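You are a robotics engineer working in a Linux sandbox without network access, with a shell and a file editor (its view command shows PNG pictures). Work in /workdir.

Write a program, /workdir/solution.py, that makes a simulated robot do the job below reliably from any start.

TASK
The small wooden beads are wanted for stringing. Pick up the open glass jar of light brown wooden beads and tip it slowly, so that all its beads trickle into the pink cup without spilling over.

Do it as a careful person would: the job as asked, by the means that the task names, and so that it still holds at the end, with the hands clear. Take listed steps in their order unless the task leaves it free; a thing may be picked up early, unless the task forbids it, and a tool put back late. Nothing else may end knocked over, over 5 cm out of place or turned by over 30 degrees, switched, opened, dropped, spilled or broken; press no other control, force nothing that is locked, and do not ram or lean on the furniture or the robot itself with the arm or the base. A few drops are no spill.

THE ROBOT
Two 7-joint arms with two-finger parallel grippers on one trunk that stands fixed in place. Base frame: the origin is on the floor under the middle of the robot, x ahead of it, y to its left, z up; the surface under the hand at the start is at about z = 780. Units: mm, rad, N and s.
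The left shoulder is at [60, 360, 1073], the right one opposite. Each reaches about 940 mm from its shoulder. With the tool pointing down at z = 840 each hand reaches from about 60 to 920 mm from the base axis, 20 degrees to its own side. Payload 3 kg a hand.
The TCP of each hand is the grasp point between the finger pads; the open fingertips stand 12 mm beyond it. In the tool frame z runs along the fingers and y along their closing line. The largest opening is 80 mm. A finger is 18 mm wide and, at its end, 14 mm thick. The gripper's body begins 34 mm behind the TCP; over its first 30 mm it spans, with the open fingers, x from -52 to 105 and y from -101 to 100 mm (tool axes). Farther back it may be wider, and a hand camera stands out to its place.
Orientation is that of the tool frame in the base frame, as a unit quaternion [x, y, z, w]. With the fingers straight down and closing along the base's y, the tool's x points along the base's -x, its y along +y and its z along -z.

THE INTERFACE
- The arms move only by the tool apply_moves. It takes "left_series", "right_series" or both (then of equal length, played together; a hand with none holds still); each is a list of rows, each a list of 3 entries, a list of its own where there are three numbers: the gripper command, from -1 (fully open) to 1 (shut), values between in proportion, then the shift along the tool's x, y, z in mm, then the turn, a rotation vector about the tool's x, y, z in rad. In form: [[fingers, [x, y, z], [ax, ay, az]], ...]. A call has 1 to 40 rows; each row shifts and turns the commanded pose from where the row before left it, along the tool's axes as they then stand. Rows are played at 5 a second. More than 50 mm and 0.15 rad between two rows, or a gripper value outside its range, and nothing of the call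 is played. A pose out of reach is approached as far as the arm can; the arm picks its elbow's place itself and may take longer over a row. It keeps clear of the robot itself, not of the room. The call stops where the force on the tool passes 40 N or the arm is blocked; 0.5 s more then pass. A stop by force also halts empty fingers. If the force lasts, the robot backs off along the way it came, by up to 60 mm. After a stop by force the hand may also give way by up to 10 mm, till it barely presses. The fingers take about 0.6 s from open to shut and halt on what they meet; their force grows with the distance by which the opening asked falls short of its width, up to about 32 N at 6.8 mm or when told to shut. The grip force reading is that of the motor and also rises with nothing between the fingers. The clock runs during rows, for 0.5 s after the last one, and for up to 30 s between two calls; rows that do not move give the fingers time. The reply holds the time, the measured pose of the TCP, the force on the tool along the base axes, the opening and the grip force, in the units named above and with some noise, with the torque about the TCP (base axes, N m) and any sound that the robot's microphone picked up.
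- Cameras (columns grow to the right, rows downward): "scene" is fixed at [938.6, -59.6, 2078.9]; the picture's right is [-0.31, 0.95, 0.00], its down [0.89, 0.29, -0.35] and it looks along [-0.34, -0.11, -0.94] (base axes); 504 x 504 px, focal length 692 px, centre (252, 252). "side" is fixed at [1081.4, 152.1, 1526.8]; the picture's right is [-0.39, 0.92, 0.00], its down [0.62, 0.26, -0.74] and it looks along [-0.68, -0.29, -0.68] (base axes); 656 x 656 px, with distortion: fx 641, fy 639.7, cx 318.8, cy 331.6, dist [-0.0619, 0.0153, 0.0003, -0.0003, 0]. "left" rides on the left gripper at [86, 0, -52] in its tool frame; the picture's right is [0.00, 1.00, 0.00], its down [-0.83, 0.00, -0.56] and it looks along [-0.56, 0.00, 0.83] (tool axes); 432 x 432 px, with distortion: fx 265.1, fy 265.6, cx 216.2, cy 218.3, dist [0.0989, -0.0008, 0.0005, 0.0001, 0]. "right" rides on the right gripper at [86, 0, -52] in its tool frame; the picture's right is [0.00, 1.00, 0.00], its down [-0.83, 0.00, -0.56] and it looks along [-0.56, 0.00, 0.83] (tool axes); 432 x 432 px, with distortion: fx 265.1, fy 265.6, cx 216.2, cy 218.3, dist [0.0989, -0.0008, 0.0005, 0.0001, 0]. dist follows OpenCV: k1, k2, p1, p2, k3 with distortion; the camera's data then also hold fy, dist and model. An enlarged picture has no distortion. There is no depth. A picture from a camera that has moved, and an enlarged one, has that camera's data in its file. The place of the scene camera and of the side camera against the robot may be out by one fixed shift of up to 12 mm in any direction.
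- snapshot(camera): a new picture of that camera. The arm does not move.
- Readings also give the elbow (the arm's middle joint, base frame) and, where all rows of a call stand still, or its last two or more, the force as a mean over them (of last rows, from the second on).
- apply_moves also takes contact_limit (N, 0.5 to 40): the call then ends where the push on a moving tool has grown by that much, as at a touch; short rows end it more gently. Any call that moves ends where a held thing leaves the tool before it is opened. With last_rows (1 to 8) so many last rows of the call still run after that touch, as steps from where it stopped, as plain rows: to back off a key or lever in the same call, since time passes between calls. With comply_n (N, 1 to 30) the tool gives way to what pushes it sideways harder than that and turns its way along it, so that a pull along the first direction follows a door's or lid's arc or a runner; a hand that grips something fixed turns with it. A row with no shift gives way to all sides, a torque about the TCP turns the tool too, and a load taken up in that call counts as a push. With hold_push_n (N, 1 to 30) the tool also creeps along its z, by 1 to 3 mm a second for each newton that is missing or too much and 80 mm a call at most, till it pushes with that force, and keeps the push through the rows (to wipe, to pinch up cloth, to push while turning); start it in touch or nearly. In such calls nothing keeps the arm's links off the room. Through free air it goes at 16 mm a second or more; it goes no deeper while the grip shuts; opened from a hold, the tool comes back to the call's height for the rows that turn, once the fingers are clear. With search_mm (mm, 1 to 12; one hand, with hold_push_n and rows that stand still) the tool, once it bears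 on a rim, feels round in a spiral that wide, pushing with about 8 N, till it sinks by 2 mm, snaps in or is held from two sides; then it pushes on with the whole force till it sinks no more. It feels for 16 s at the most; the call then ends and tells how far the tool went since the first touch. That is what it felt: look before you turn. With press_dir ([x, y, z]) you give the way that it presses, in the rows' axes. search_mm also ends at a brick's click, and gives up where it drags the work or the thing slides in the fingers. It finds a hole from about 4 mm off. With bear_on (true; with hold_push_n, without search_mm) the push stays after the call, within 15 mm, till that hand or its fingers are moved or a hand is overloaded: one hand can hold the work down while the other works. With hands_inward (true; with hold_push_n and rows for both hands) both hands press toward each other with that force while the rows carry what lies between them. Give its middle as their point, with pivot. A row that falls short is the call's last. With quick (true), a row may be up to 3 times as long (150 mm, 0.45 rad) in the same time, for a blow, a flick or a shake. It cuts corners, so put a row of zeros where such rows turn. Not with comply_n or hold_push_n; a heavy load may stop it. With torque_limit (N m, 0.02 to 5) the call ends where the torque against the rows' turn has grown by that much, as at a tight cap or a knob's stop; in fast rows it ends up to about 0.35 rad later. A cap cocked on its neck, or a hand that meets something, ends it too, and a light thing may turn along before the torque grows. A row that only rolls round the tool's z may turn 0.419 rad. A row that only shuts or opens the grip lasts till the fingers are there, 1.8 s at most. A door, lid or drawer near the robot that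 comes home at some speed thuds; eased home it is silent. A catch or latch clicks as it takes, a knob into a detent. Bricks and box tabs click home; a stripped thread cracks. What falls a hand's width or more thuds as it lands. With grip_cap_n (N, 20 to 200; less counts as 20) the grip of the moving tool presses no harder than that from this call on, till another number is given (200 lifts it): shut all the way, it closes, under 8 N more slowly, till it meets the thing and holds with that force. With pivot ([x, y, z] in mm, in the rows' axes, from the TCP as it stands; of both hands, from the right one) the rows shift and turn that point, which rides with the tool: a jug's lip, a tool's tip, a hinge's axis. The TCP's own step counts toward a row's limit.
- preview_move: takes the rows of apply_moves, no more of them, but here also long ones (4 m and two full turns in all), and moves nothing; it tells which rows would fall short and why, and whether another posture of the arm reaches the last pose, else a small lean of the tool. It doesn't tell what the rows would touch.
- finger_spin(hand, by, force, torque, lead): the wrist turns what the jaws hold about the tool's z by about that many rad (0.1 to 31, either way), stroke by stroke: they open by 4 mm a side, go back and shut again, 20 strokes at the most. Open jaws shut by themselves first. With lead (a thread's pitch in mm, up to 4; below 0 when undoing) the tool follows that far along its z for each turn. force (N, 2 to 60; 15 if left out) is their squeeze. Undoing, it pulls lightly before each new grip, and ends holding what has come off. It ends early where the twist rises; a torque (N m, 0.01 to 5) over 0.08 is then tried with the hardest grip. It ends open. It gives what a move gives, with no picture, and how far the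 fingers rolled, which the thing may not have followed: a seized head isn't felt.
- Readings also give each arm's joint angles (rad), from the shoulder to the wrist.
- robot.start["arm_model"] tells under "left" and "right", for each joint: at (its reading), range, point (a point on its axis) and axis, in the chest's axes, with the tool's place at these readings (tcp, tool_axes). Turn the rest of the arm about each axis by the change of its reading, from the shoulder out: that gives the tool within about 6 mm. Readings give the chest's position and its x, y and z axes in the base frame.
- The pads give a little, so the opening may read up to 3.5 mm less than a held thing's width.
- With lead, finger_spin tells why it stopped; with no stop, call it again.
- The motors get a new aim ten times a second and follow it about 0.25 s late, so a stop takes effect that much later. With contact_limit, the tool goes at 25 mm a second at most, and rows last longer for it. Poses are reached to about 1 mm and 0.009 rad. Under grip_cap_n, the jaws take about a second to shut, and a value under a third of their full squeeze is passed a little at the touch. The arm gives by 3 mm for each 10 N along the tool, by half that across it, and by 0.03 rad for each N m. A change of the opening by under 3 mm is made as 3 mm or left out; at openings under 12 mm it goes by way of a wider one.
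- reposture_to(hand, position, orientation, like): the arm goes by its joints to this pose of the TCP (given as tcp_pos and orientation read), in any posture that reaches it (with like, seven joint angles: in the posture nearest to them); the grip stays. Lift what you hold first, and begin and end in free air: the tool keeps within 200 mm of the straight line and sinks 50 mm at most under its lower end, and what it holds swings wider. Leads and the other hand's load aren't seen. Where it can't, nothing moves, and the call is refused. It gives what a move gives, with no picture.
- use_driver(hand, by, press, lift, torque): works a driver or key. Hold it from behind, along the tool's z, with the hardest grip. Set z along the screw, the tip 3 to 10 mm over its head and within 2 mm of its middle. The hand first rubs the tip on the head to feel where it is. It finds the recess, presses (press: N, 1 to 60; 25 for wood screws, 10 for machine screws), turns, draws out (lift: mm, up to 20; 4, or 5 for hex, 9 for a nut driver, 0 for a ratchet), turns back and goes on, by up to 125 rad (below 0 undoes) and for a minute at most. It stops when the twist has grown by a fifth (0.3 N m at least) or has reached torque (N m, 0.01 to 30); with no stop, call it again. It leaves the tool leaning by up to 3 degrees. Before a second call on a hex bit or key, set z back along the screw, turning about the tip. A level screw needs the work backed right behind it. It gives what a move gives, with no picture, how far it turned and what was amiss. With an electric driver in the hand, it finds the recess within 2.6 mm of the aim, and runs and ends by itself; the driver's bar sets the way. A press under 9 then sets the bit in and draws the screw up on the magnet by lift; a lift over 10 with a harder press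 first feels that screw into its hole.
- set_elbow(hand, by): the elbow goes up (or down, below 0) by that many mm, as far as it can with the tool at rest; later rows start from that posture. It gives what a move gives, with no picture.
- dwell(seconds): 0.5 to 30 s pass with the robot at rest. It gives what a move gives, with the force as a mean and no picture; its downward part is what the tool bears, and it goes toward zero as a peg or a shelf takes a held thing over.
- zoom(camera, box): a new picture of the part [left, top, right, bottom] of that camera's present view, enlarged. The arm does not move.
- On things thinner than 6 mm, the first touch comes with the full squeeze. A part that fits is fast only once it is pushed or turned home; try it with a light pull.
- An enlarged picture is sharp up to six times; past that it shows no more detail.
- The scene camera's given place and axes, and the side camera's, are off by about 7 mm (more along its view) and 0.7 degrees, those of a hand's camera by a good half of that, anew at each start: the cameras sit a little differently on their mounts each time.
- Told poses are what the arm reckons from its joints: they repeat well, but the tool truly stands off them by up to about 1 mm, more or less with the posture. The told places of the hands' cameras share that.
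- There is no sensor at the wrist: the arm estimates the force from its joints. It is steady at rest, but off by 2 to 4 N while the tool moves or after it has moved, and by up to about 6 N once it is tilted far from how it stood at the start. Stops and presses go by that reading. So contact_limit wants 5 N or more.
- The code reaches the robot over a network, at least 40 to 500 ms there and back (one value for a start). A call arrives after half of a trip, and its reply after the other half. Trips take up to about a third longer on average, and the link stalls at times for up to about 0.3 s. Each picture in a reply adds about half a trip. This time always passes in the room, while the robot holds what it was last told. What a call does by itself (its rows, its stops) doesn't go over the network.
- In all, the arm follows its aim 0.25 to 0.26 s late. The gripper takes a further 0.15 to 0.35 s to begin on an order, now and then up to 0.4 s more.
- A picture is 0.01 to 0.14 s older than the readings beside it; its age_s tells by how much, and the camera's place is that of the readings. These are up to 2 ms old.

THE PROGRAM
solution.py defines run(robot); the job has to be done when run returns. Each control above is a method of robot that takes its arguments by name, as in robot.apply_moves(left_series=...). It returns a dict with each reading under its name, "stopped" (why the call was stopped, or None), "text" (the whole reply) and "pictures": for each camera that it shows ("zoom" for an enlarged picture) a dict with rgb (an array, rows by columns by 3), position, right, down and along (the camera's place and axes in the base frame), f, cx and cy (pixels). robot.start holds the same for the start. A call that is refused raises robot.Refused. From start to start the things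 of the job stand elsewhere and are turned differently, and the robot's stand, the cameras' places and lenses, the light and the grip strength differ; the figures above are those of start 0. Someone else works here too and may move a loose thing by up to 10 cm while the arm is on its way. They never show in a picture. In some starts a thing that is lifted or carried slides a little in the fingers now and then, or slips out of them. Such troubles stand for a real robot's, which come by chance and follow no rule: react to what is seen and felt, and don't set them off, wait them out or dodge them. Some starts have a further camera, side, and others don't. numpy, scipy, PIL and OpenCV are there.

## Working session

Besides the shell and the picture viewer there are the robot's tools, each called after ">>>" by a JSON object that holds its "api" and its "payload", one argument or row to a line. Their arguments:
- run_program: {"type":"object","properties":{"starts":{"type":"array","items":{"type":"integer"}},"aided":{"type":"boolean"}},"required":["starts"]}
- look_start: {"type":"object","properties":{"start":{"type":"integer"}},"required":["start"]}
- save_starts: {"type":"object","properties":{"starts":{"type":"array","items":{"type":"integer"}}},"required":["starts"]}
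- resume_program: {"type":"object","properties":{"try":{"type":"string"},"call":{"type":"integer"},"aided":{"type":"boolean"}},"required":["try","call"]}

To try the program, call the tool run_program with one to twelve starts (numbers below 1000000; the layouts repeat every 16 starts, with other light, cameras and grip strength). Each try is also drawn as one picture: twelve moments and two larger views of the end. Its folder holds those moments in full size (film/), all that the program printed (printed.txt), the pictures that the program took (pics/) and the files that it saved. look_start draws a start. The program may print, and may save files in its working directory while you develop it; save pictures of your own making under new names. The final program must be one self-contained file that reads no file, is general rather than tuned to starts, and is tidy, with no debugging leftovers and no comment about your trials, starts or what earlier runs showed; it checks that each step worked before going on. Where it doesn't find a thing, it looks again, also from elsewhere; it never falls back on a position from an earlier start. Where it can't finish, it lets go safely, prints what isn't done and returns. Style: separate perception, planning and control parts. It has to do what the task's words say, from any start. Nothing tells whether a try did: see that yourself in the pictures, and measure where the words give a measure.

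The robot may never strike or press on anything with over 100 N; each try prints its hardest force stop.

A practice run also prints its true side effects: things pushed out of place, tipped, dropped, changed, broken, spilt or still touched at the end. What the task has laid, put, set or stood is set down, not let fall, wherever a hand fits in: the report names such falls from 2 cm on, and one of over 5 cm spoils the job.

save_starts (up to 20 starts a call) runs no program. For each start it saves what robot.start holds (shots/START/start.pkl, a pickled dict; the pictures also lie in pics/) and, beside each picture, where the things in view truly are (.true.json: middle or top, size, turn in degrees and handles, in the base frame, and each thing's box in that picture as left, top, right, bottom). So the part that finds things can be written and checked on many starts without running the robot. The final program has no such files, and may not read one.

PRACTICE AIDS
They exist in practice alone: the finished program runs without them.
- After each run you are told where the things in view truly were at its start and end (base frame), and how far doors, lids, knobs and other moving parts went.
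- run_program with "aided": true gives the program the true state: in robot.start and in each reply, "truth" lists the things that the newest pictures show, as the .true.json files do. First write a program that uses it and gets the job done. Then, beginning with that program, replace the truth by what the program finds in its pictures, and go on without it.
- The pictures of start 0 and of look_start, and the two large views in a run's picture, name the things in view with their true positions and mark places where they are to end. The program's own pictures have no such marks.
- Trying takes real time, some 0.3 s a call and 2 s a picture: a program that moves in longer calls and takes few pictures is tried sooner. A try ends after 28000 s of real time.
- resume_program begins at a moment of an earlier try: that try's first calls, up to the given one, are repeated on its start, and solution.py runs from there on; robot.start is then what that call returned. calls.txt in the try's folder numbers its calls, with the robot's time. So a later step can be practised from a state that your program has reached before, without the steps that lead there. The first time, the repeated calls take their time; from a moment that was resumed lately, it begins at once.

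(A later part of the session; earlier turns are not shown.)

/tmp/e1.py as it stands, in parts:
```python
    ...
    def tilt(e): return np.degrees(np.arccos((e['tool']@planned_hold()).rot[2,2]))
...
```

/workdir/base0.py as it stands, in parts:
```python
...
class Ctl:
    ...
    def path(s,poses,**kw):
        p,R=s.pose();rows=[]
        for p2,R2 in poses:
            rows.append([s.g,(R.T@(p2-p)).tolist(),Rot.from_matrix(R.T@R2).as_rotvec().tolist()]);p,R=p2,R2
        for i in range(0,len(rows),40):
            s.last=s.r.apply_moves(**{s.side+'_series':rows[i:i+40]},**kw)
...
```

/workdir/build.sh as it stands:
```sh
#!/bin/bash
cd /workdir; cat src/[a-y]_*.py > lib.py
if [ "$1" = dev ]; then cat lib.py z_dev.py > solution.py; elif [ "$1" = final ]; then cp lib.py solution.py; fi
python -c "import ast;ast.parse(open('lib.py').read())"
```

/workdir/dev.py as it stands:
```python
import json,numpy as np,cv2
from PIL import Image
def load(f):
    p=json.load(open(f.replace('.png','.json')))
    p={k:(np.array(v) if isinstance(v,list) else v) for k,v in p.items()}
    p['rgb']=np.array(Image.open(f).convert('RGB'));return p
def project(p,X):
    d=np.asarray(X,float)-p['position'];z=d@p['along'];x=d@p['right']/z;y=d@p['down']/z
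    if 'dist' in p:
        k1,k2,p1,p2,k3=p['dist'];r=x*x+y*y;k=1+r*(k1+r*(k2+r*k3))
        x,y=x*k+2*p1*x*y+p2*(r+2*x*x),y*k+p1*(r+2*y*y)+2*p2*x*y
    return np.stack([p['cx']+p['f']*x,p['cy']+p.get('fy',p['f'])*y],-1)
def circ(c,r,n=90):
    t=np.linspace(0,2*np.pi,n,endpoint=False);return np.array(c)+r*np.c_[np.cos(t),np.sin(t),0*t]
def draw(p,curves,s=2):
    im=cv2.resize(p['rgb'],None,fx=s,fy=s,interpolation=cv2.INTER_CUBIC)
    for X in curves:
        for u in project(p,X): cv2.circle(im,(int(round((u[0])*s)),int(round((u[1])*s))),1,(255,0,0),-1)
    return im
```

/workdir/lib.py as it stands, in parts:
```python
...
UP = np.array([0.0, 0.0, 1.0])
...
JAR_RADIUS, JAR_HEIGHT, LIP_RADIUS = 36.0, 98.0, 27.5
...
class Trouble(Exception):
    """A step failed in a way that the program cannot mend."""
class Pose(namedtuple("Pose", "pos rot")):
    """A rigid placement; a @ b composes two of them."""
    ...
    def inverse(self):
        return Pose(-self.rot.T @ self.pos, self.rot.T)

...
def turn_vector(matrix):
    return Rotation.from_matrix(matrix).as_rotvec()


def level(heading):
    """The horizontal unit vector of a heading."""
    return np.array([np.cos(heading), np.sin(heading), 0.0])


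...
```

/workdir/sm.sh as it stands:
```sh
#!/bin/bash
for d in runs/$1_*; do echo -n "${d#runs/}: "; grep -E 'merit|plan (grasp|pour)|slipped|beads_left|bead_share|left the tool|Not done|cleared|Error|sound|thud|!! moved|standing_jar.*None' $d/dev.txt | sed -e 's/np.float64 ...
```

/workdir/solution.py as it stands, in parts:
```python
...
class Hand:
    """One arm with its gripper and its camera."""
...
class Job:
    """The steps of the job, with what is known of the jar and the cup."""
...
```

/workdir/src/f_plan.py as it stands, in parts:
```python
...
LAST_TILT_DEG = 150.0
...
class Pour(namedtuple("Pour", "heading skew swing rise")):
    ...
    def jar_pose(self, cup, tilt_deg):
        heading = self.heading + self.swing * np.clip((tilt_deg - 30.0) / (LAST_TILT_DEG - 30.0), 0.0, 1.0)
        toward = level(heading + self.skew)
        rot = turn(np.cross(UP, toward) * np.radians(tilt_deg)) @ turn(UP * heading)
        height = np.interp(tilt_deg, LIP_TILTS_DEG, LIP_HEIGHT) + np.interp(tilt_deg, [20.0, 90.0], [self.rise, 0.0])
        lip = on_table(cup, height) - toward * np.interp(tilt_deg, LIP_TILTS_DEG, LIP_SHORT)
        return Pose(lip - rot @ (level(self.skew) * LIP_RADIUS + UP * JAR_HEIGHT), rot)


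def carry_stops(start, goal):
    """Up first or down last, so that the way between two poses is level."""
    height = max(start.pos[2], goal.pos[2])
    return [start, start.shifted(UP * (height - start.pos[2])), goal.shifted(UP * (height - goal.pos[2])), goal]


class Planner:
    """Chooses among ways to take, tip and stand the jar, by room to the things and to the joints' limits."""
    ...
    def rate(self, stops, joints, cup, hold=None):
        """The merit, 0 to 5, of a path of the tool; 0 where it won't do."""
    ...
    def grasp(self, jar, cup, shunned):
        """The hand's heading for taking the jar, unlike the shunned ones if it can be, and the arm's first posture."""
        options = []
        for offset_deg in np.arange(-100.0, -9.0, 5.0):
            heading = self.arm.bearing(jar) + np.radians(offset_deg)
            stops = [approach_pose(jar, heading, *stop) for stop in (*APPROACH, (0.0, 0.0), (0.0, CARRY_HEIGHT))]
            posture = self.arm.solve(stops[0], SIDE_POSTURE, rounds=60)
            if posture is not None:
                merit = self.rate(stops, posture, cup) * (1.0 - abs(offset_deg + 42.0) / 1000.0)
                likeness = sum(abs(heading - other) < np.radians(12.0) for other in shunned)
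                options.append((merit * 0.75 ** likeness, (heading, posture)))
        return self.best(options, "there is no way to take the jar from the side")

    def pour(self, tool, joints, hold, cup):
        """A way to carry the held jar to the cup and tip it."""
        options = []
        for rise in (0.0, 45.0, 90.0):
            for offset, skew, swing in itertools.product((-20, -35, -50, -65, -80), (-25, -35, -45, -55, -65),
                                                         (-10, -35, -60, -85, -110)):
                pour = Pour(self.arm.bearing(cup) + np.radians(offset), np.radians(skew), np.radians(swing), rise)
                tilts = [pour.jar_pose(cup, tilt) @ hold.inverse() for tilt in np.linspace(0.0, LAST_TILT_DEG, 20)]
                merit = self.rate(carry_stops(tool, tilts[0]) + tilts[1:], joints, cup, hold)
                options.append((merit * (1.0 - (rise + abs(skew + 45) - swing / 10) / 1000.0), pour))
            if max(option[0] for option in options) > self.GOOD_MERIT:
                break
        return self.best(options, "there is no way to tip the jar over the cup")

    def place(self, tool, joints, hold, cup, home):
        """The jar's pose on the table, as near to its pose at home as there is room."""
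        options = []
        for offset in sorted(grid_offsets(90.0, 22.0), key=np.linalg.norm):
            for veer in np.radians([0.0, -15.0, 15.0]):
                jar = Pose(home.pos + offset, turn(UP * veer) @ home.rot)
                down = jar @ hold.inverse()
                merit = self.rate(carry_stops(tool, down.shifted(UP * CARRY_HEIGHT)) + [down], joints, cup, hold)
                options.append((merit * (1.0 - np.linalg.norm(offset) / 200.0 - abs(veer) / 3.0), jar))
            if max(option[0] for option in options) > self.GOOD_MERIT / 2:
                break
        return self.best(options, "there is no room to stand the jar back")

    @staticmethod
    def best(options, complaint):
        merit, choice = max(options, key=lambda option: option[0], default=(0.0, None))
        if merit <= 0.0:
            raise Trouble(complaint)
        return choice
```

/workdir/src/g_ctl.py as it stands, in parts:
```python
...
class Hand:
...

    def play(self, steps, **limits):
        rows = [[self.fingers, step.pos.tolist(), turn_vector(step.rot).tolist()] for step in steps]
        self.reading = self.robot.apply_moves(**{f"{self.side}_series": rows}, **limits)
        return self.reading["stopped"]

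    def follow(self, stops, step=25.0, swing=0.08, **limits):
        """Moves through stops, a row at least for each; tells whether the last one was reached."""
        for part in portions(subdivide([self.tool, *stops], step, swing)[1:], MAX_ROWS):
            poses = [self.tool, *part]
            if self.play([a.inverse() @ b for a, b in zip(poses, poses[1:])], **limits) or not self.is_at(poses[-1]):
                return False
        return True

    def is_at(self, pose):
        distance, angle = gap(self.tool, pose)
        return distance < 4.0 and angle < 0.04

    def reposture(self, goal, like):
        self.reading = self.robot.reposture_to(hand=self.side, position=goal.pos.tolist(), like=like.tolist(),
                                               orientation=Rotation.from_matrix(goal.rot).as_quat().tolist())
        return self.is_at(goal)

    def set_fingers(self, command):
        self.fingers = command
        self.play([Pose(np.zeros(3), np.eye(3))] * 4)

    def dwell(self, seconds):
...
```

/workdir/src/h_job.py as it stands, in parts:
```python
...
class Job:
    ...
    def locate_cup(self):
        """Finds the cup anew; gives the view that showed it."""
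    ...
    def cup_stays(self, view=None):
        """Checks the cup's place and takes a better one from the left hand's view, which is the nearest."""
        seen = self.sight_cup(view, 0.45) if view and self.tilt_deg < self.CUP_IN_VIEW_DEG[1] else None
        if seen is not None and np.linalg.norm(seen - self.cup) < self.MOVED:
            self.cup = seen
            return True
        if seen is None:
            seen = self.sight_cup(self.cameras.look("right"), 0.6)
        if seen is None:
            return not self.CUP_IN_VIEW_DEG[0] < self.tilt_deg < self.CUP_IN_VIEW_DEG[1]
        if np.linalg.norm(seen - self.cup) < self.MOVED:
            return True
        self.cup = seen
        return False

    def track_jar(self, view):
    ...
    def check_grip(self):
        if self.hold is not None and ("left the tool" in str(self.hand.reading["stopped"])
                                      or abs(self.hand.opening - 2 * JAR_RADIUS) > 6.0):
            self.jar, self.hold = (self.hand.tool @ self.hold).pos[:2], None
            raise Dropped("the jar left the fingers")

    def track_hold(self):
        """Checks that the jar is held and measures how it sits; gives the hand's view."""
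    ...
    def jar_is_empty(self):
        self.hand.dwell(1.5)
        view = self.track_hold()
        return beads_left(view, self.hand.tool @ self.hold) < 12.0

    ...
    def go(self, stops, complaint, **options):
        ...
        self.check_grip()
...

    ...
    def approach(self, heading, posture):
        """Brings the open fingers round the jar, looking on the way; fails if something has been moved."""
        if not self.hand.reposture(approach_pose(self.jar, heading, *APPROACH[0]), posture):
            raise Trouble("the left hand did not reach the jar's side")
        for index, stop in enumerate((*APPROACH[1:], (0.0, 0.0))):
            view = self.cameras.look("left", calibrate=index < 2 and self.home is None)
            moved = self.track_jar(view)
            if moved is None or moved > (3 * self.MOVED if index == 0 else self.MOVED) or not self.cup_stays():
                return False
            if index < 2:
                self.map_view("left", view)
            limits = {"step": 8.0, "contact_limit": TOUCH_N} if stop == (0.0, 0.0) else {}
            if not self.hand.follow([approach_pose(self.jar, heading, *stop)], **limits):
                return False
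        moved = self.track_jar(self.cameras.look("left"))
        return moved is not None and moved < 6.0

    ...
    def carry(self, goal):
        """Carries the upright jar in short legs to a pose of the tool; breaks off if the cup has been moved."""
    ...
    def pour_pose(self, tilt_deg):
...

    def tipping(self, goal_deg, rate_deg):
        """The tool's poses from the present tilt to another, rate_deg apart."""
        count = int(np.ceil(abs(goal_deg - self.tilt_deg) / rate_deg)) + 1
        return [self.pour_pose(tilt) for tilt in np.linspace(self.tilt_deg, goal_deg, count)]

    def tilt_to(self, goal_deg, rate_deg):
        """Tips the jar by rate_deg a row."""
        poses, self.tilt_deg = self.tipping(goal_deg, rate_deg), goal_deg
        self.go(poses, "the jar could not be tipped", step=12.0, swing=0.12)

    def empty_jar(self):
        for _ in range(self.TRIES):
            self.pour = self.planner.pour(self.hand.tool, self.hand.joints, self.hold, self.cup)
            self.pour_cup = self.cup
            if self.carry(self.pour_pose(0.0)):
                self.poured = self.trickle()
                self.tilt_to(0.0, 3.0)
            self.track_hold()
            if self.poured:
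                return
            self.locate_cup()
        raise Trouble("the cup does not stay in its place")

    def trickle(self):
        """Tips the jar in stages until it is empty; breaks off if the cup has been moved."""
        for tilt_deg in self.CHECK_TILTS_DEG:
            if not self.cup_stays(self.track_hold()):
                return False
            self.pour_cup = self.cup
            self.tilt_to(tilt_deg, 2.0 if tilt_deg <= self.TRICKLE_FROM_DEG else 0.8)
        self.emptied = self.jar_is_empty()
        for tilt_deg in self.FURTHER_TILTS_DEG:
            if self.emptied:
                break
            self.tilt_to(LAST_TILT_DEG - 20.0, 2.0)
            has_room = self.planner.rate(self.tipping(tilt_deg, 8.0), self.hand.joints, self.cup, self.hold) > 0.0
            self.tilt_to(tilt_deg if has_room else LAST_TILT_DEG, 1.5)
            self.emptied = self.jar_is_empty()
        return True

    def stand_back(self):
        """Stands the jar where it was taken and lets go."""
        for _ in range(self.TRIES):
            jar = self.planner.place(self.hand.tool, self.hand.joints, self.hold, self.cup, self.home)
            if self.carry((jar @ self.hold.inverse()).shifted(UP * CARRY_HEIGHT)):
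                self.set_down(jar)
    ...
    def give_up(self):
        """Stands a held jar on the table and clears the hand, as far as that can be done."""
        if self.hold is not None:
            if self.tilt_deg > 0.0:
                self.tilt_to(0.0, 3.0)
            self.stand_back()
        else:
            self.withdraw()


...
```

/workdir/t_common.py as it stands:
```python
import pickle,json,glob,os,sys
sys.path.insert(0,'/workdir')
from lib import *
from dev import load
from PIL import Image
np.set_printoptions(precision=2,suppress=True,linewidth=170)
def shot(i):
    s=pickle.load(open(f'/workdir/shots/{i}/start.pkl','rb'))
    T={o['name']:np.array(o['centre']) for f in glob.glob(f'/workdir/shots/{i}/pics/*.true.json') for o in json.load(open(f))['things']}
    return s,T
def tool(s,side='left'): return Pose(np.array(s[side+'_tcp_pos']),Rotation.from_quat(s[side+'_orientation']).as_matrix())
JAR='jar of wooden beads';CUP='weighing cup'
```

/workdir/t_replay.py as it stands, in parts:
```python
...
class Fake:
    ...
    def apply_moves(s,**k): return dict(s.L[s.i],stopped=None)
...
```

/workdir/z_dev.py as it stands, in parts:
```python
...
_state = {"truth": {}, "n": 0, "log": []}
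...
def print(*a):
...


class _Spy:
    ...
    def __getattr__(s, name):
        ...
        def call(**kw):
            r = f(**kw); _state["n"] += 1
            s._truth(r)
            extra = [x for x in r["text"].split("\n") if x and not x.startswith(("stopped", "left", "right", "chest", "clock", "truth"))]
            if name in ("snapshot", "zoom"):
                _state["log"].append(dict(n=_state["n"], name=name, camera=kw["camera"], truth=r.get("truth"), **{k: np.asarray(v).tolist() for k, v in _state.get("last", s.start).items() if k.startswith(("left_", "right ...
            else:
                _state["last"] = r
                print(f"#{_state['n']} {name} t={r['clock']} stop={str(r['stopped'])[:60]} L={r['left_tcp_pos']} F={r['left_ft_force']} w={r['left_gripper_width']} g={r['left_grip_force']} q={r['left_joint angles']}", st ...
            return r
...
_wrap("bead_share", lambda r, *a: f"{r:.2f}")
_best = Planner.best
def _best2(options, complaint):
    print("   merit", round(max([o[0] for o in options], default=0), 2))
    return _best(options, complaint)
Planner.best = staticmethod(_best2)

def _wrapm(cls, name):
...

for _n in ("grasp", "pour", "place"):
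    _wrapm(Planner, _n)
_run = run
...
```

View /workdir/view/m1.png

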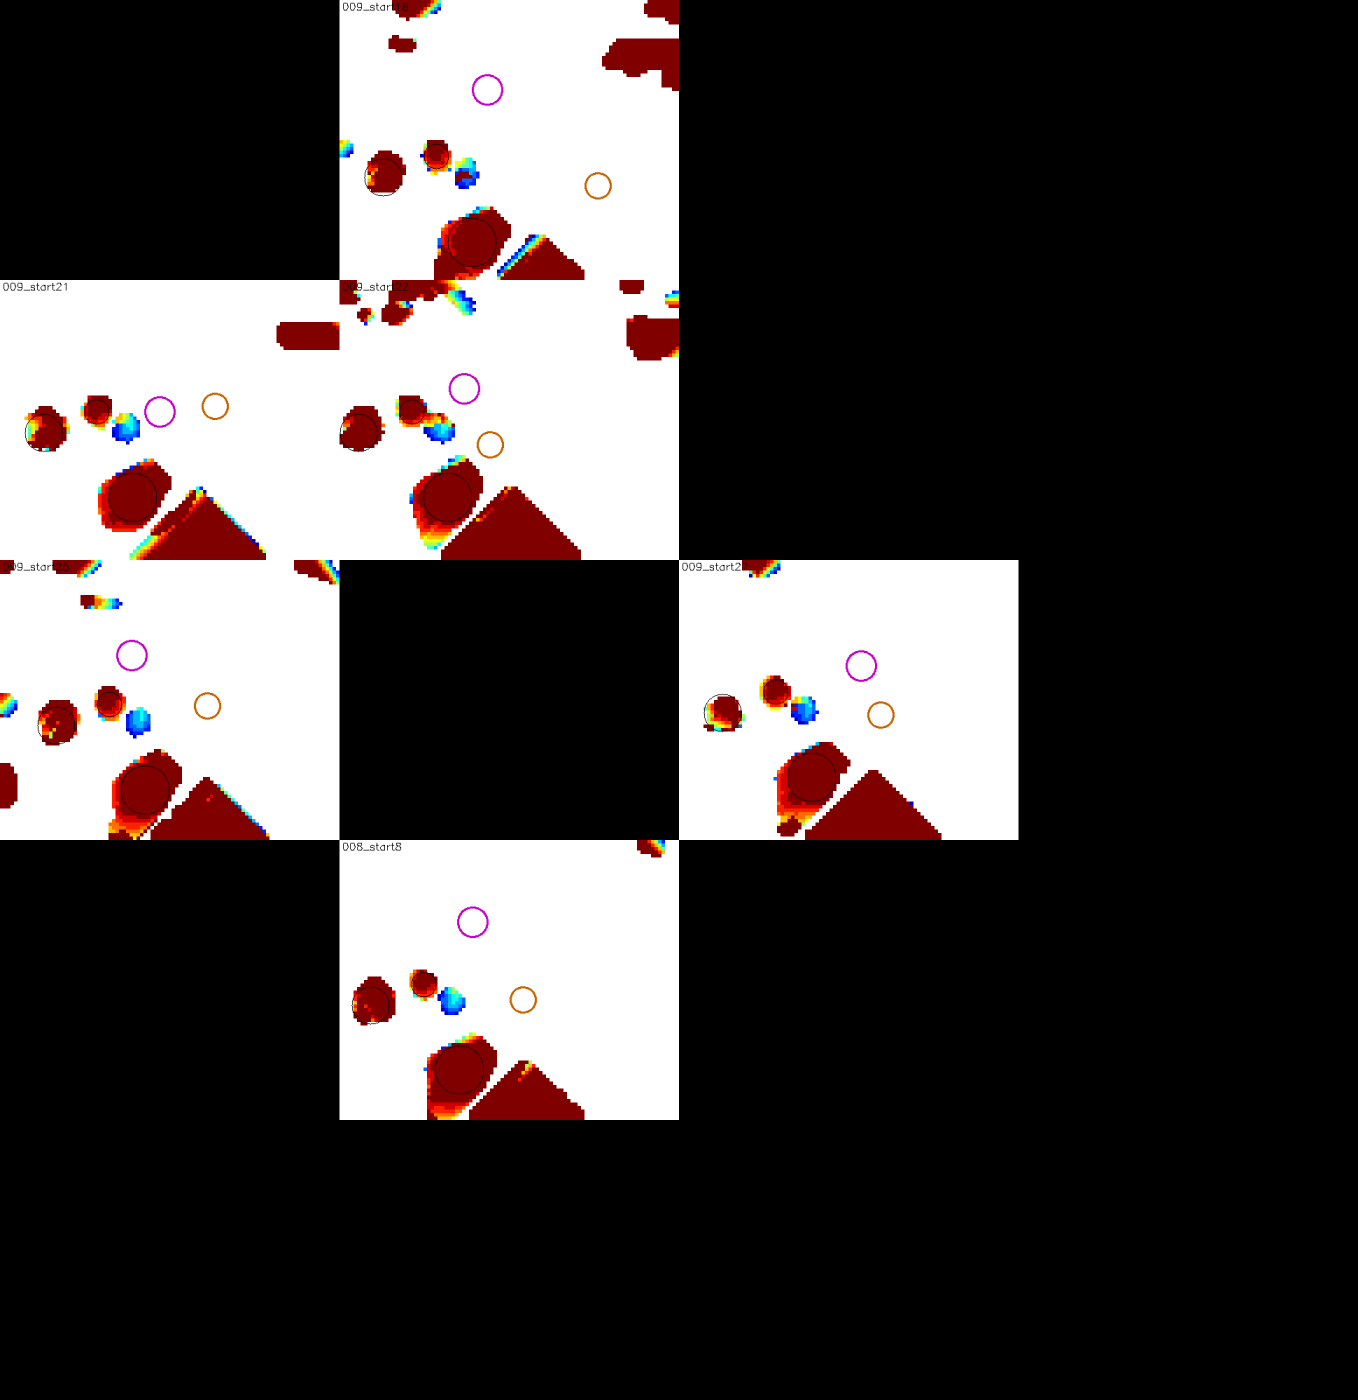

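```bash
cd /workdir && python - <<'E'
def sub(f,a,b):
    s=open(f).read(); assert s.count(a)==1,(f,a,s.count(a)); open(f,'w').write(s.replace(a,b))
f='src/f_plan.py'
sub(f,'''        return Pose(lip - rot @ (level(self.skew) * LIP_RADIUS + UP * JAR_HEIGHT), rot)
''','''        return Pose(lip - rot @ (level(self.skew) * LIP_RADIUS + UP * JAR_HEIGHT), rot)

    def tool_stops(self, tool, hold, cup):
        """The tool's whole way: from where it is to the cup, and on to the last tilt."""
        tilts = [self.jar_pose(cup, tilt) @ hold.inverse() for tilt in np.linspace(0.0, LAST_TILT_DEG, 20)]
        return carry_stops(tool, tilts[0]) + tilts[1:]
''')
sub(f,'''        return self.best(options, "there is no way to take the jar from the side")

    def pour(self, tool, joints, hold, cup):
        """A way to carry the held jar to the cup and tip it."""''','''        return self.ranked(options, "there is no way to take the jar from the side")[0]

    def pours(self, tool, joints, hold, cup):
        """The ways to carry the held jar to the cup and tip it, best first."""''')
sub(f,'''                tilts = [pour.jar_pose(cup, tilt) @ hold.inverse() for tilt in np.linspace(0.0, LAST_TILT_DEG, 20)]
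                merit = self.rate(carry_stops(tool, tilts[0]) + tilts[1:], joints, cup, hold)
                options.append((merit * (1.0 - (rise + abs(skew + 45) - swing / 10) / 1000.0), pour))
''','''                merit = self.rate(pour.tool_stops(tool, hold, cup), joints, cup, hold)
                options.append((merit * (1.0 - (2 * rise + abs(skew + 45) - swing / 10) / 1000.0), pour))
''')
sub(f,'self.best(options, "there is no way to tip the jar over the cup")','self.ranked(options, "there is no way to tip the jar over the cup")')
sub(f,'self.best(options, "there is no room to stand the jar back")','self.ranked(options, "there is no room to stand the jar back")[0]')
s=open(f).read(); s=s[:s.index("    def best(")]+'''    def ranked(options, complaint):
        choices = [choice for merit, choice in sorted(options, key=lambda option: -option[0]) if merit > 0.0]
        if not choices:
            raise Trouble(complaint)
        return choices
'''; open(f,'w').write(s)

f='src/g_ctl.py'
sub(f,'''    def play(self, steps, **limits):
        rows = [[self.fingers, step.pos.tolist(), turn_vector(step.rot).tolist()] for step in steps]
        self.reading = self.robot.apply_moves(**{f"{self.side}_series": rows}, **limits)
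        return self.reading["stopped"]
''','''    def series(self, poses):
        """The rows that lead from the present pose through poses, under their argument's name."""
        steps = [a.inverse() @ b for a, b in zip([self.tool, *poses], poses)]
        rows = [[self.fingers, step.pos.tolist(), turn_vector(step.rot).tolist()] for step in steps]
        return {f"{self.side}_series": rows}

    def can_follow(self, stops):
        return "fall short" not in self.robot.preview_move(**self.series(stops))["text"]
''')
sub(f,'''            poses = [self.tool, *part]
            if self.play([a.inverse() @ b for a, b in zip(poses, poses[1:])], **limits) or not self.is_at(poses[-1]):
''','''            self.reading = self.robot.apply_moves(**self.series(part), **limits)
            if self.reading["stopped"] or not self.is_at(part[-1]):
''')
sub(f,'''        self.reading = self.robot.reposture_to(hand=self.side, position=goal.pos.tolist(), like=like.tolist(),
                                               orientation=Rotation.from_matrix(goal.rot).as_quat().tolist())
        return self.is_at(goal)
''','''        """Goes to goal by the joints, in a posture like the given one; tells whether it got there."""
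        try:
            self.reading = self.robot.reposture_to(hand=self.side, position=goal.pos.tolist(), like=like.tolist(),
                                                   orientation=Rotation.from_matrix(goal.rot).as_quat().tolist())
        except self.robot.Refused:
            return False
        return self.is_at(goal)
''')
sub(f,"        self.play([Pose(np.zeros(3), np.eye(3))] * 4)\n","        self.reading = self.robot.apply_moves(**self.series([self.tool] * 4))\n")

f='src/h_job.py'
sub(f,'''            raise Trouble("the left hand did not reach the jar's side")
''','''            return False
''')
sub(f,'''    def tilt_to(self, goal_deg, rate_deg):
        """Tips the jar by rate_deg a row."""
        poses, self.tilt_deg = self.tipping(goal_deg, rate_deg), goal_deg
        self.go(poses, "the jar could not be tipped", step=12.0, swing=0.12)

    def empty_jar(self):
        for _ in range(self.TRIES):
            self.pour = self.planner.pour(self.hand.tool, self.hand.joints, self.hold, self.cup)
            self.pour_cup = self.cup
            if self.carry(self.pour_pose(0.0)):
                self.poured = self.trickle()
                self.tilt_to(0.0, 3.0)
            self.track_hold()
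            if self.poured:
                return
            self.locate_cup()
        raise Trouble("the cup does not stay in its place")

    def trickle(self):
        """Tips the jar in stages until it is empty; breaks off if the cup has been moved."""
        for tilt_deg in self.CHECK_TILTS_DEG:
            if not self.cup_stays(self.track_hold()):
                return False
            self.pour_cup = self.cup
            self.tilt_to(tilt_deg, 2.0 if tilt_deg <= self.TRICKLE_FROM_DEG else 0.8)
        self.emptied = self.jar_is_empty()
        for tilt_deg in self.FURTHER_TILTS_DEG:
            if self.emptied:
                break
            self.tilt_to(LAST_TILT_DEG - 20.0, 2.0)
            has_room = self.planner.rate(self.tipping(tilt_deg, 8.0), self.hand.joints, self.cup, self.hold) > 0.0
            self.tilt_to(tilt_deg if has_room else LAST_TILT_DEG, 1.5)
            self.emptied = self.jar_is_empty()
        return True
''','''    def tilt_to(self, goal_deg, rate_deg):
        """Tips the jar by rate_deg a row; tells whether that tilt was reached."""
        start_deg, self.tilt_deg = self.tilt_deg, max(self.tilt_deg, goal_deg)
        reached = self.hand.follow(self.tipping(start_deg, goal_deg, rate_deg), step=12.0, swing=0.12)
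        self.check_grip()
        self.tilt_deg = goal_deg if reached else np.degrees(np.arccos((self.hand.tool @ self.hold).rot[2, 2]))
        return reached

    def right_jar(self):
        if self.tilt_deg > 0.0 and not self.tilt_to(0.0, 3.0):
            raise Trouble("the jar could not be turned upright again")

    def choose_pour(self, shunned):
        """The best way of tipping that is unlike the shunned ones and that the arm says it can follow."""
        tool = self.hand.tool
        for pour in self.planner.pours(tool, self.hand.joints, self.hold, self.cup):
            if (not any(np.allclose(pour, other, atol=0.1) for other in shunned)
                    and self.hand.can_follow(pour.tool_stops(tool, self.hold, self.cup))):
                return pour
        raise Trouble("the arm cannot follow any way of tipping the jar over the cup")

    def empty_jar(self):
        shunned = []
        for _ in range(self.TRIES):
            self.pour, self.pour_cup = self.choose_pour(shunned), self.cup
            if self.carry(self.pour_pose(0.0)):
                self.poured = self.trickle()
                self.right_jar()
                shunned.append(self.pour)
            self.track_hold()
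            if self.poured:
                return
            self.locate_cup()
        raise Trouble("the jar could not be tipped over the cup")

    def trickle(self):
        """Tips the jar in stages until it is empty; breaks off if the cup has been moved or the arm falls short."""
        for tilt_deg in self.CHECK_TILTS_DEG:
            if not self.cup_stays(self.track_hold()):
                return False
            self.pour_cup = self.cup
            if not self.tilt_to(tilt_deg, 2.0 if tilt_deg <= self.TRICKLE_FROM_DEG else 0.8):
                return False
        self.emptied = self.jar_is_empty()
        for tilt_deg in self.FURTHER_TILTS_DEG:
            if self.emptied or not self.tilt_to(LAST_TILT_DEG - 20.0, 2.0):
                break
            further = self.tipping(self.tilt_deg, tilt_deg, 8.0)
            has_room = self.planner.rate(further, self.hand.joints, self.cup, self.hold) > 0.0
            self.tilt_to(tilt_deg if has_room and self.hand.can_follow(further) else LAST_TILT_DEG, 1.5)
            self.emptied = self.jar_is_empty()
        return True
''')
sub(f,'''    def tipping(self, goal_deg, rate_deg):
        """The tool's poses from the present tilt to another, rate_deg apart."""
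        count = int(np.ceil(abs(goal_deg - self.tilt_deg) / rate_deg)) + 1
        return [self.pour_pose(tilt) for tilt in np.linspace(self.tilt_deg, goal_deg, count)]
''','''    def tipping(self, start_deg, goal_deg, rate_deg):
        """The tool's poses from one tilt to another, rate_deg apart."""
        count = int(np.ceil(abs(goal_deg - start_deg) / rate_deg)) + 1
        return [self.pour_pose(tilt) for tilt in np.linspace(start_deg, goal_deg, count)]
''')
sub(f,'''            if self.tilt_deg > 0.0:
                self.tilt_to(0.0, 3.0)
''','''            self.right_jar()
''')
f='z_dev.py'
sub(f,'''_best = Planner.best
def _best2(options, complaint):''','''_best = Planner.ranked
def _best2(options, complaint):''')
sub(f,"Planner.best = static","Planner.ranked = static")
sub(f,'for _n in ("grasp", "pour", "place"):\n    _wrapm(Planner, _n)','for _n in ("grasp", "place"):\n    _wrapm(Planner, _n)\n_wrapm(Job, "choose_pour")')
sub(f,'''            else:
                _state["last"] = r''','''            elif name == "preview_move":
                print(f"#{_state['n']} preview", r["text"][:150])
            else:
                _state["last"] = r''')
E
sed -i 's/plan (grasp|pour)/plan (grasp|choose_pour)|fall short/' sm.sh; ./build.sh dev; grep -n "tilt_deg" src/h_job.py
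```

```text
28:        self.pour, self.pour_cup, self.tilt_deg = None, None, 0.0
109:        seen = self.sight_cup(view, 0.45) if view and self.tilt_deg < self.CUP_IN_VIEW_DEG[1] else None
116:            return not self.CUP_IN_VIEW_DEG[0] < self.tilt_deg < self.CUP_IN_VIEW_DEG[1]
213:        away = -tool.rot[:, 2] * [1.0, 1.0, 0.0] if self.tilt_deg < 20.0 else np.zeros(3)
215:        self.tilt_deg = 0.0
229:    def pour_pose(self, tilt_deg):
230:        return self.pour.jar_pose(self.pour_cup, tilt_deg) @ self.hold.inverse()
239:        start_deg, self.tilt_deg = self.tilt_deg, max(self.tilt_deg, goal_deg)
242:        self.tilt_deg = goal_deg if reached else np.degrees(np.arccos((self.hand.tool @ self.hold).rot[2, 2]))
246:        if self.tilt_deg > 0.0 and not self.tilt_to(0.0, 3.0):
274:        for tilt_deg in self.CHECK_TILTS_DEG:
278:            if not self.tilt_to(tilt_deg, 2.0 if tilt_deg <= self.TRICKLE_FROM_DEG else 0.8):
281:        for tilt_deg in self.FURTHER_TILTS_DEG:
284:            further = self.tipping(self.tilt_deg, tilt_deg, 8.0)
286:            self.tilt_to(tilt_deg if has_room and self.hand.can_follow(further) else LAST_TILT_DEG, 1.5)
```

```bash
cd /workdir && cat > z_fault.py <<'E'

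# ---- fault injection (development only) ----
_cnt = {}
def _nth(key):
    _cnt[key] = _cnt.get(key, 0) + 1
    return _cnt[key]
_bl = beads_left
def beads_left(*a):
    r = _bl(*a)
    return 100.0 if _nth("bl") <= 2 else r
_fj = find_standing_jar
def find_standing_jar(view, near, reach):
    if not _cnt.get("aside"):
        return None
    return _fj(view, near, reach)
_follow = Hand.follow
def _f2(self, stops, *a, **k):
    if np.allclose(stops[-1].pos, Job.ASIDE):
        _cnt["aside"] = 1
    return _follow(self, stops, *a, **k)
Hand.follow = _f2
_tj = Job.take_jar
def _tj2(self):
    if _nth("tj") == 1:
        self.jar = self.jar + [-60.0, 75.0]
    _tj(self)
    self.cup = self.cup + [-70.0, -60.0]
Job.take_jar = _tj2
_cs = Job.cup_stays
def _cs2(self, view=None):
    if self.tilt_deg == 52.0 and _nth("cs") == 1:
        self.cup = self.cup + [50.0, 30.0]
    return _cs(self, view)
Job.cup_stays = _cs2
E
cat z_fault.py >> solution.py
```

```text
(no output)
```

>>> {"api": "run_program", "payload": {
  "starts": [26,29,30,31],
  "aided": true
}}

```text
start 26: the program ran to its end; ended at 220 s after 124 calls; force stops 0; side effects: none; picture: runs/011_start26/film.png
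truly, at the start (base frame, mm): jar of wooden beads middle [639.0, 14.0, 829.0], turned -81.0 degrees; weighing cup middle [429.0, -290.0, 818.0], turned -44.0 degrees; lid middle [622.0, -318.0, 874.0], turned -135.0 degrees; jar of turquoise glass beads middle [622.0, -318.0, 829.0], turned -135.0 degrees; water jug middle [682.0, -470.0, 852.0], turned -45.0 degrees
truly, at the end (base frame, mm): jar of wooden beads middle [639.0, 13.0, 829.0], turned -81.0 degrees; weighing cup middle [429.0, -290.0, 818.0], turned -44.0 degrees; lid middle [622.0, -318.0, 874.0], turned -135.0 degrees; bead scale tare button middle [894.0, -31.0, 803.0], slid to -0.0 (shut 0.0, open 2.0)
truly, parts that move: bead scale tare button slides from 0 (shut) to 2 (open) mm: -0 at the start, -0 to -0 on the way, -0 at the end; start key of the ultrasonic cleaner slides from 0 (shut) to 2 (open) mm: -0 at the start, -0 to -0 on the way, -0 at the end; lid of the ultrasonic cleaner turns from 0 (shut) to 102 (open) degrees: -0 at the start, -0 to -0 on the way, -0 at the end
Done: the beads are in the pink cup and the empty jar stands

start 29: the program ran to its end; ended at 210 s after 121 calls; force stops 0; side effects: none; picture: runs/011_start29/film.png
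truly, at the start (base frame, mm): jar of wooden beads middle [739.0, 101.0, 829.0], turned -36.0 degrees; weighing cup middle [631.0, -174.0, 818.0], turned -1.0 degrees; lid middle [728.0, -283.0, 874.0], turned -135.0 degrees; jar of turquoise glass beads middle [728.0, -283.0, 829.0], turned -135.0 degrees; lid middle [778.0, -198.0, 787.0], turned -135.0 degrees
truly, at the end (base frame, mm): jar of wooden beads middle [739.0, 101.0, 829.0], turned -36.0 degrees; weighing cup middle [631.0, -174.0, 818.0], turned -1.0 degrees
truly, parts that move: bead scale tare button slides from 0 (shut) to 2 (open) mm: -0 at the start, -0 to -0 on the way, -0 at the end; start key of the ultrasonic cleaner slides from 0 (shut) to 2 (open) mm: -0 at the start, -0 to -0 on the way, -0 at the end; lid of the ultrasonic cleaner turns from 0 (shut) to 102 (open) degrees: -0 at the start, -0 to -0 on the way, -0 at the end
Done: the beads are in the pink cup and the empty jar stands

start 30: the program ran to its end; ended at 213 s after 117 calls; force stops 0; side effects: none; picture: runs/011_start30/film.png
truly, at the start (base frame, mm): jar of wooden beads middle [642.0, 105.0, 829.0], turned 57.0 degrees; weighing cup middle [577.0, -112.0, 818.0], turned 87.0 degrees; lid middle [658.0, -212.0, 874.0], turned -135.0 degrees; jar of turquoise glass beads middle [658.0, -212.0, 829.0], turned -135.0 degrees; water jug middle [718.0, -364.0, 852.0], turned -45.0 degrees; lid middle [707.0, -127.0, 787.0], turned -135.0 degrees; lid of the ultrasonic cleaner middle [911.0, -119.0, 890.0], turned to -0.0 degrees (shut 0.0, open 102.0)
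truly, at the end (base frame, mm): jar of wooden beads middle [643.0, 104.0, 829.0], turned 57.0 degrees; weighing cup middle [577.0, -112.0, 818.0], turned 87.0 degrees
truly, parts that move: lid of the ultrasonic cleaner turns from 0 (shut) to 102 (open) degrees: -0 at the start, -0 to -0 on the way, -0 at the end; bead scale tare button slides from 0 (shut) to 2 (open) mm: -0 at the start, -0 to -0 on the way, -0 at the end; start key of the ultrasonic cleaner slides from 0 (shut) to 2 (open) mm: -0 at the start, -0 to -0 on the way, -0 at the end
Done: the beads are in the pink cup and the empty jar stands

start 31: the program ran to its end; ended at 188 s after 112 calls; force stops 0; side effects: none; picture: runs/011_start31/film.png
truly, at the start (base frame, mm): jar of wooden beads middle [663.0, -1.0, 829.0], turned -26.0 degrees; weighing cup middle [532.0, -109.0, 818.0], turned 56.0 degrees; lid middle [658.0, -283.0, 874.0], turned -135.0 degrees; jar of turquoise glass beads middle [658.0, -283.0, 829.0], turned -135.0 degrees; water jug middle [718.0, -435.0, 852.0], turned -45.0 degrees; lid middle [707.0, -198.0, 787.0], turned -135.0 degrees; lid of the ultrasonic cleaner middle [911.0, -190.0, 890.0], turned to -0.0 degrees (shut 0.0, open 102.0)
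truly, at the end (base frame, mm): jar of wooden beads middle [663.0, -1.0, 829.0], turned -27.0 degrees; weighing cup middle [532.0, -109.0, 818.0], turned 56.0 degrees; bead scale tare button middle [929.0, 4.0, 803.0], slid to -0.0 (shut 0.0, open 2.0); start key of the ultrasonic cleaner middle [844.0, -122.0, 831.0], slid to -0.0 (shut 0.0, open 2.0)
truly, parts that move: lid of the ultrasonic cleaner turns from 0 (shut) to 102 (open) degrees: -0 at the start, -0 to -0 on the way, -0 at the end; bead scale tare button slides from 0 (shut) to 2 (open) mm: -0 at the start, -0 to -0 on the way, -0 at the end; start key of the ultrasonic cleaner slides from 0 (shut) to 2 (open) mm: -0 at the start, -0 to -0 on the way, -0 at the end
Done: the beads are in the pink cup and the empty jar stands
```

```bash
cd /workdir && ./sm.sh 011 | sed 's/\[[0-9]*\] find_standing_jar[^;]*;//g'; for s in 26 29 30 31; do grep -A1 beads_left runs/011_start$s/dev.txt >/dev/null; grep -B1 beads_left runs/011_start$s/dev.txt | grep -o "tilt [0-9.]* true tilt [0-9]*" | tr '\n' ';'; echo; done; head -24 runs/011_start29/dev.txt | cut -c1-120
```

```text
011_start26:  m 4.99; grasp: -68 ; m 4.96; grasp: -81 ; m 4.46; choose_pour: [-102, -55, -110, 0] ; m 4.13; choose_pour: [-110, -25, -35, 0] ; m 4.12; choose_pour: [-95, -45, -110, 0] ; [95] beads_left: 0 ; [100] beads_left: 0 ; [105] beads_left: 0 ; m 5; [124] bead_share: 0.75 ; pivot -0.4 tilt 0.4 true tilt 1 err(tool) [ 0.5 -0.2 -0.5] 
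011_start29:  m 4.99; grasp: -57 ; m 4.96; grasp: -71 ; m 4.33; choose_pour: [-114, -25, -10, 0] ; m 4.53; choose_pour: [-93, -45, -85, 0] ; m 4.49; choose_pour: [-108, -45, -60, 0] ; [94] beads_left: 0 ; [99] beads_left: 0 ; [104] beads_left: 0 ; m 4.71; [121] bead_share: 0.54 ; pivot -0.2 tilt 0.3 true tilt 0 err(tool) [0.5 0.9 0.9] 
011_start30:  m 4.98; grasp: -64 ; m 4.93; grasp: -79 ; m 4.24; choose_pour: [-114, -25, -10, 0] ; m 4.38; choose_pour: [-77, -55, -85, 0] ; m 4.43; choose_pour: [-92, -55, -60, 0] ; [92] beads_left: 0 ; [97] beads_left: 0 ; [102] beads_left: 0 ; m 4.62; [117] bead_share: 0.54 ; pivot -0.5 tilt 0.1 true tilt 0 err(tool) [1.1 0.8 0.3] 
011_start31:  m 4.99; grasp: -68 ; m 4.93; grasp: -86 ; m 4.88; choose_pour: [-133, -35, -110, 0] ; m 4.89; choose_pour: [-125, -45, -60, 0] ; m 4.88; choose_pour: [-125, -35, -110, 0] ; [87] beads_left: 0 ; [92] beads_left: 0 ; [97] beads_left: 0 ; m 5; [112] bead_share: 0.72 ; pivot -0.2 tilt 0.7 true tilt 1 err(tool) [-0.2 -0.4 -0.5] 
tilt 149.3 true tilt 149;tilt 158.0 true tilt 158;tilt 164.9 true tilt 165;
tilt 150.0 true tilt 151;tilt 157.5 true tilt 158;tilt 164.8 true tilt 165;
tilt 150.3 true tilt 151;tilt 157.8 true tilt 158;tilt 165.1 true tilt 165;
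tilt 149.8 true tilt 150;tilt 158.2 true tilt 158;tilt 165.0 true tilt 165;
   [0] measure_camera_shift: [-6.3  6.7  2.7] score 0.87 (0.8s)
   [0] measure_camera_shift: [ 3.5 -1.6 -1.9] score 0.89 (0.7s)
#1 apply_moves t=4.1 stop=None L=[615.9, 275.8, 1155.4] F=[0.1, 0.4, -1.8] w=79.9 g=0.0 q=[0.068, 0.0, 0.082, 1.852, -0.
   [2] measure_camera_shift: [ 4.  -2.  -2.1] score 0.76 (0.7s)
   [5] find_cup: [ 635.6 -170.5] share 1.00 err [4.6 3.5] (0.1s)
#22 apply_moves t=13.2 stop=None L=[520.2, 400.0, 1200.0] F=[0.3, -0.4, -1.6] w=79.9 g=0.1 q=[-0.031, -0.314, -0.049, 2.
   [24] find_standing_jar: reach 55.0 [735.5  91.5] score 1.50 err [-3.5 -9.5] (0.4s)
   merit 4.99
   plan grasp: -57.0 (0.4s)
#25 reposture_to t=18.2 stop=None L=[564.4, 340.6, 1071.9] F=[0.6, -1.2, -1.7] w=79.9 g=0.1 q=[-0.119, -0.147, -0.157, 2
   [26] measure_camera_shift: [-6.5  6.6  2. ] score 0.80 (0.7s)
   [26] find_standing_jar: reach 140.0 [736.7 100.6] score 1.03 err [-2.3 -0.4] (0.5s)
   [27] find_cup: [ 635.2 -170.7] share 1.00 err [4.2 3.3] (0.1s)
   [28] find_standing_jar: reach 140.0 [736.7 101. ] score 1.04 err [-2.3  0. ] (0.5s)
   merit 4.96
   plan grasp: -71.0 (0.4s)
#29 reposture_to t=23.6 stop=None L=[669.5, 295.7, 1071.9] F=[-0.2, 0.3, -2.3] w=79.9 g=0.1 q=[-0.077, 0.209, -0.112, 2.
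   [30] measure_camera_shift: [-6.4  6.5  2.5] score 0.80 (0.7s)
   [30] find_standing_jar: reach 140.0 [737.6 101.2] score 1.16 err [-1.4  0.2] (0.5s)
   [31] find_cup: [ 635.5 -170.4] share 1.00 err [4.5 3.6] (0.1s)
#32 apply_moves t=27.4 stop=None L=[682.3, 258.7, 942.3] F=[0.5, 0.2, 0.0] w=79.9 g=0.0 q=[-0.052, 0.466, -0.058, 2.026,
   [33] measure_camera_shift: [-5.8  6.6  2.6] score 0.78 (0.7s)
   [33] find_standing_jar: reach 140.0 [738.  100.4] score 1.36 err [-1.  -0.6] (0.5s)
   [34] find_cup: [ 635.2 -170.5] share 1.00 err [4.2 3.5] (0.1s)
```

View /workdir/runs/011_start30/film.png

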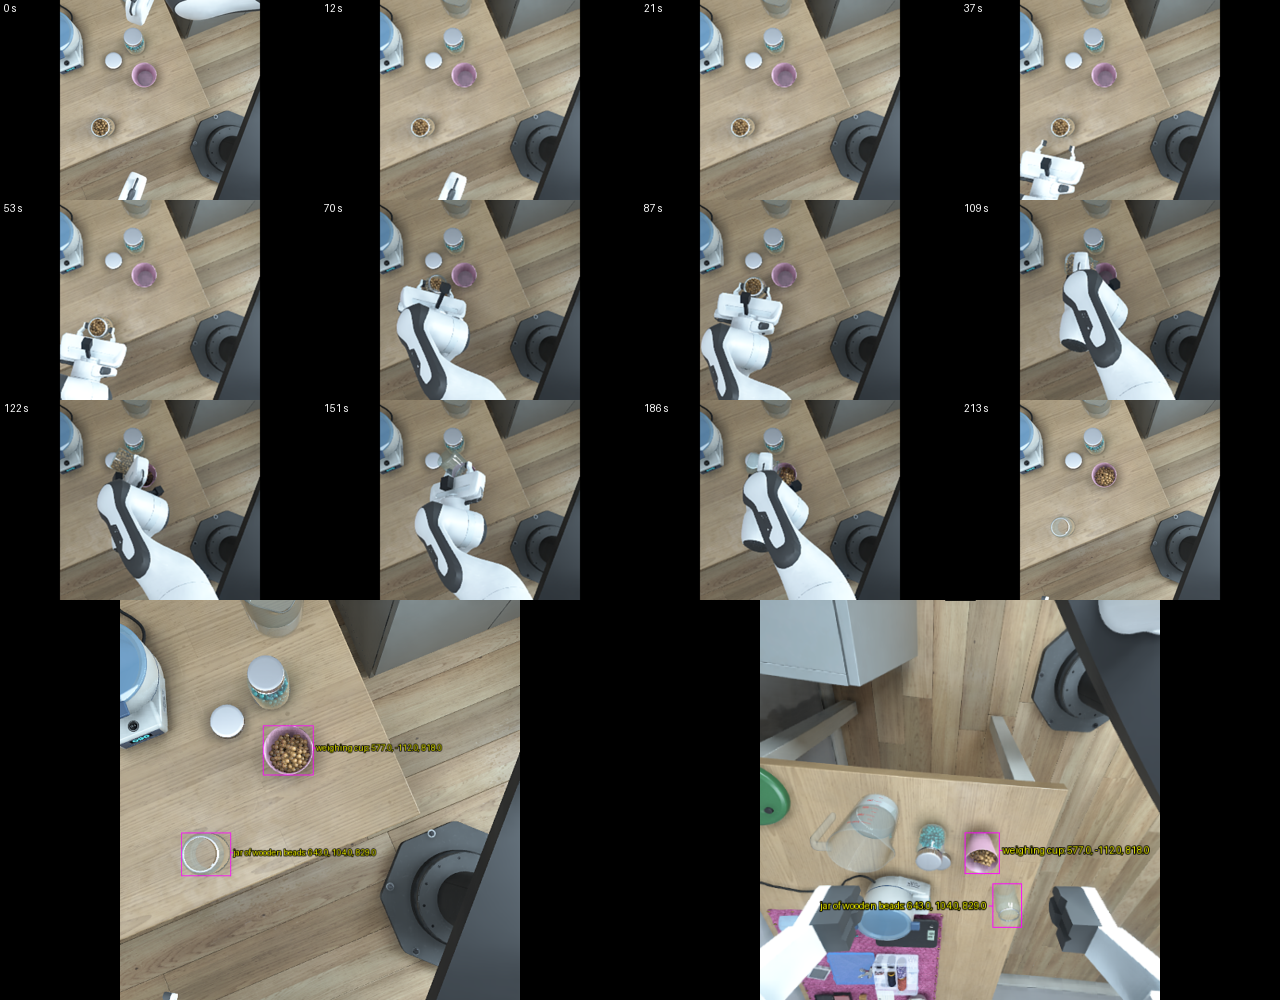

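```bash
cd /workdir && cat > /tmp/d1.py <<'E'
import sys; sys.path.insert(0,"/workdir")
from t_common import *
ims=[]
for run in sys.argv[1:]:
    F=sorted(f for f in glob.glob(f'/workdir/runs/{run}/pics/*_right.png') if not os.path.basename(f).startswith('000'))
    a,b=[np.array(Image.open(f).convert('RGB')).astype(np.float32) for f in (F[0],F[-1])]
    la,lb=[np.log(cv2.GaussianBlur(x,(0,0),0.8).mean(axis=2)+20) for x in (a,b)]
    d=lb-la; d-=cv2.medianBlur(d.astype(np.float32),5)*0+cv2.GaussianBlur(d,(0,0),8)
    im=np.clip(128+d*500,0,255).astype(np.uint8)[60:380,20:412]
    im=cv2.cvtColor(im,cv2.COLOR_GRAY2RGB);cv2.putText(im,run,(3,14),0,0.5,(255,0,0),1);ims.append(im)
while len(ims)%5: ims.append(ims[0]*0)
Image.fromarray(np.vstack([np.hstack(ims[i:i+5]) for i in range(0,len(ims),5)])).save('/workdir/view/m1.png')
E
python /tmp/d1.py $(ls runs | grep -E '^(009|011)') 008_start{6,7,9,13}
```

```text
(no output)
```

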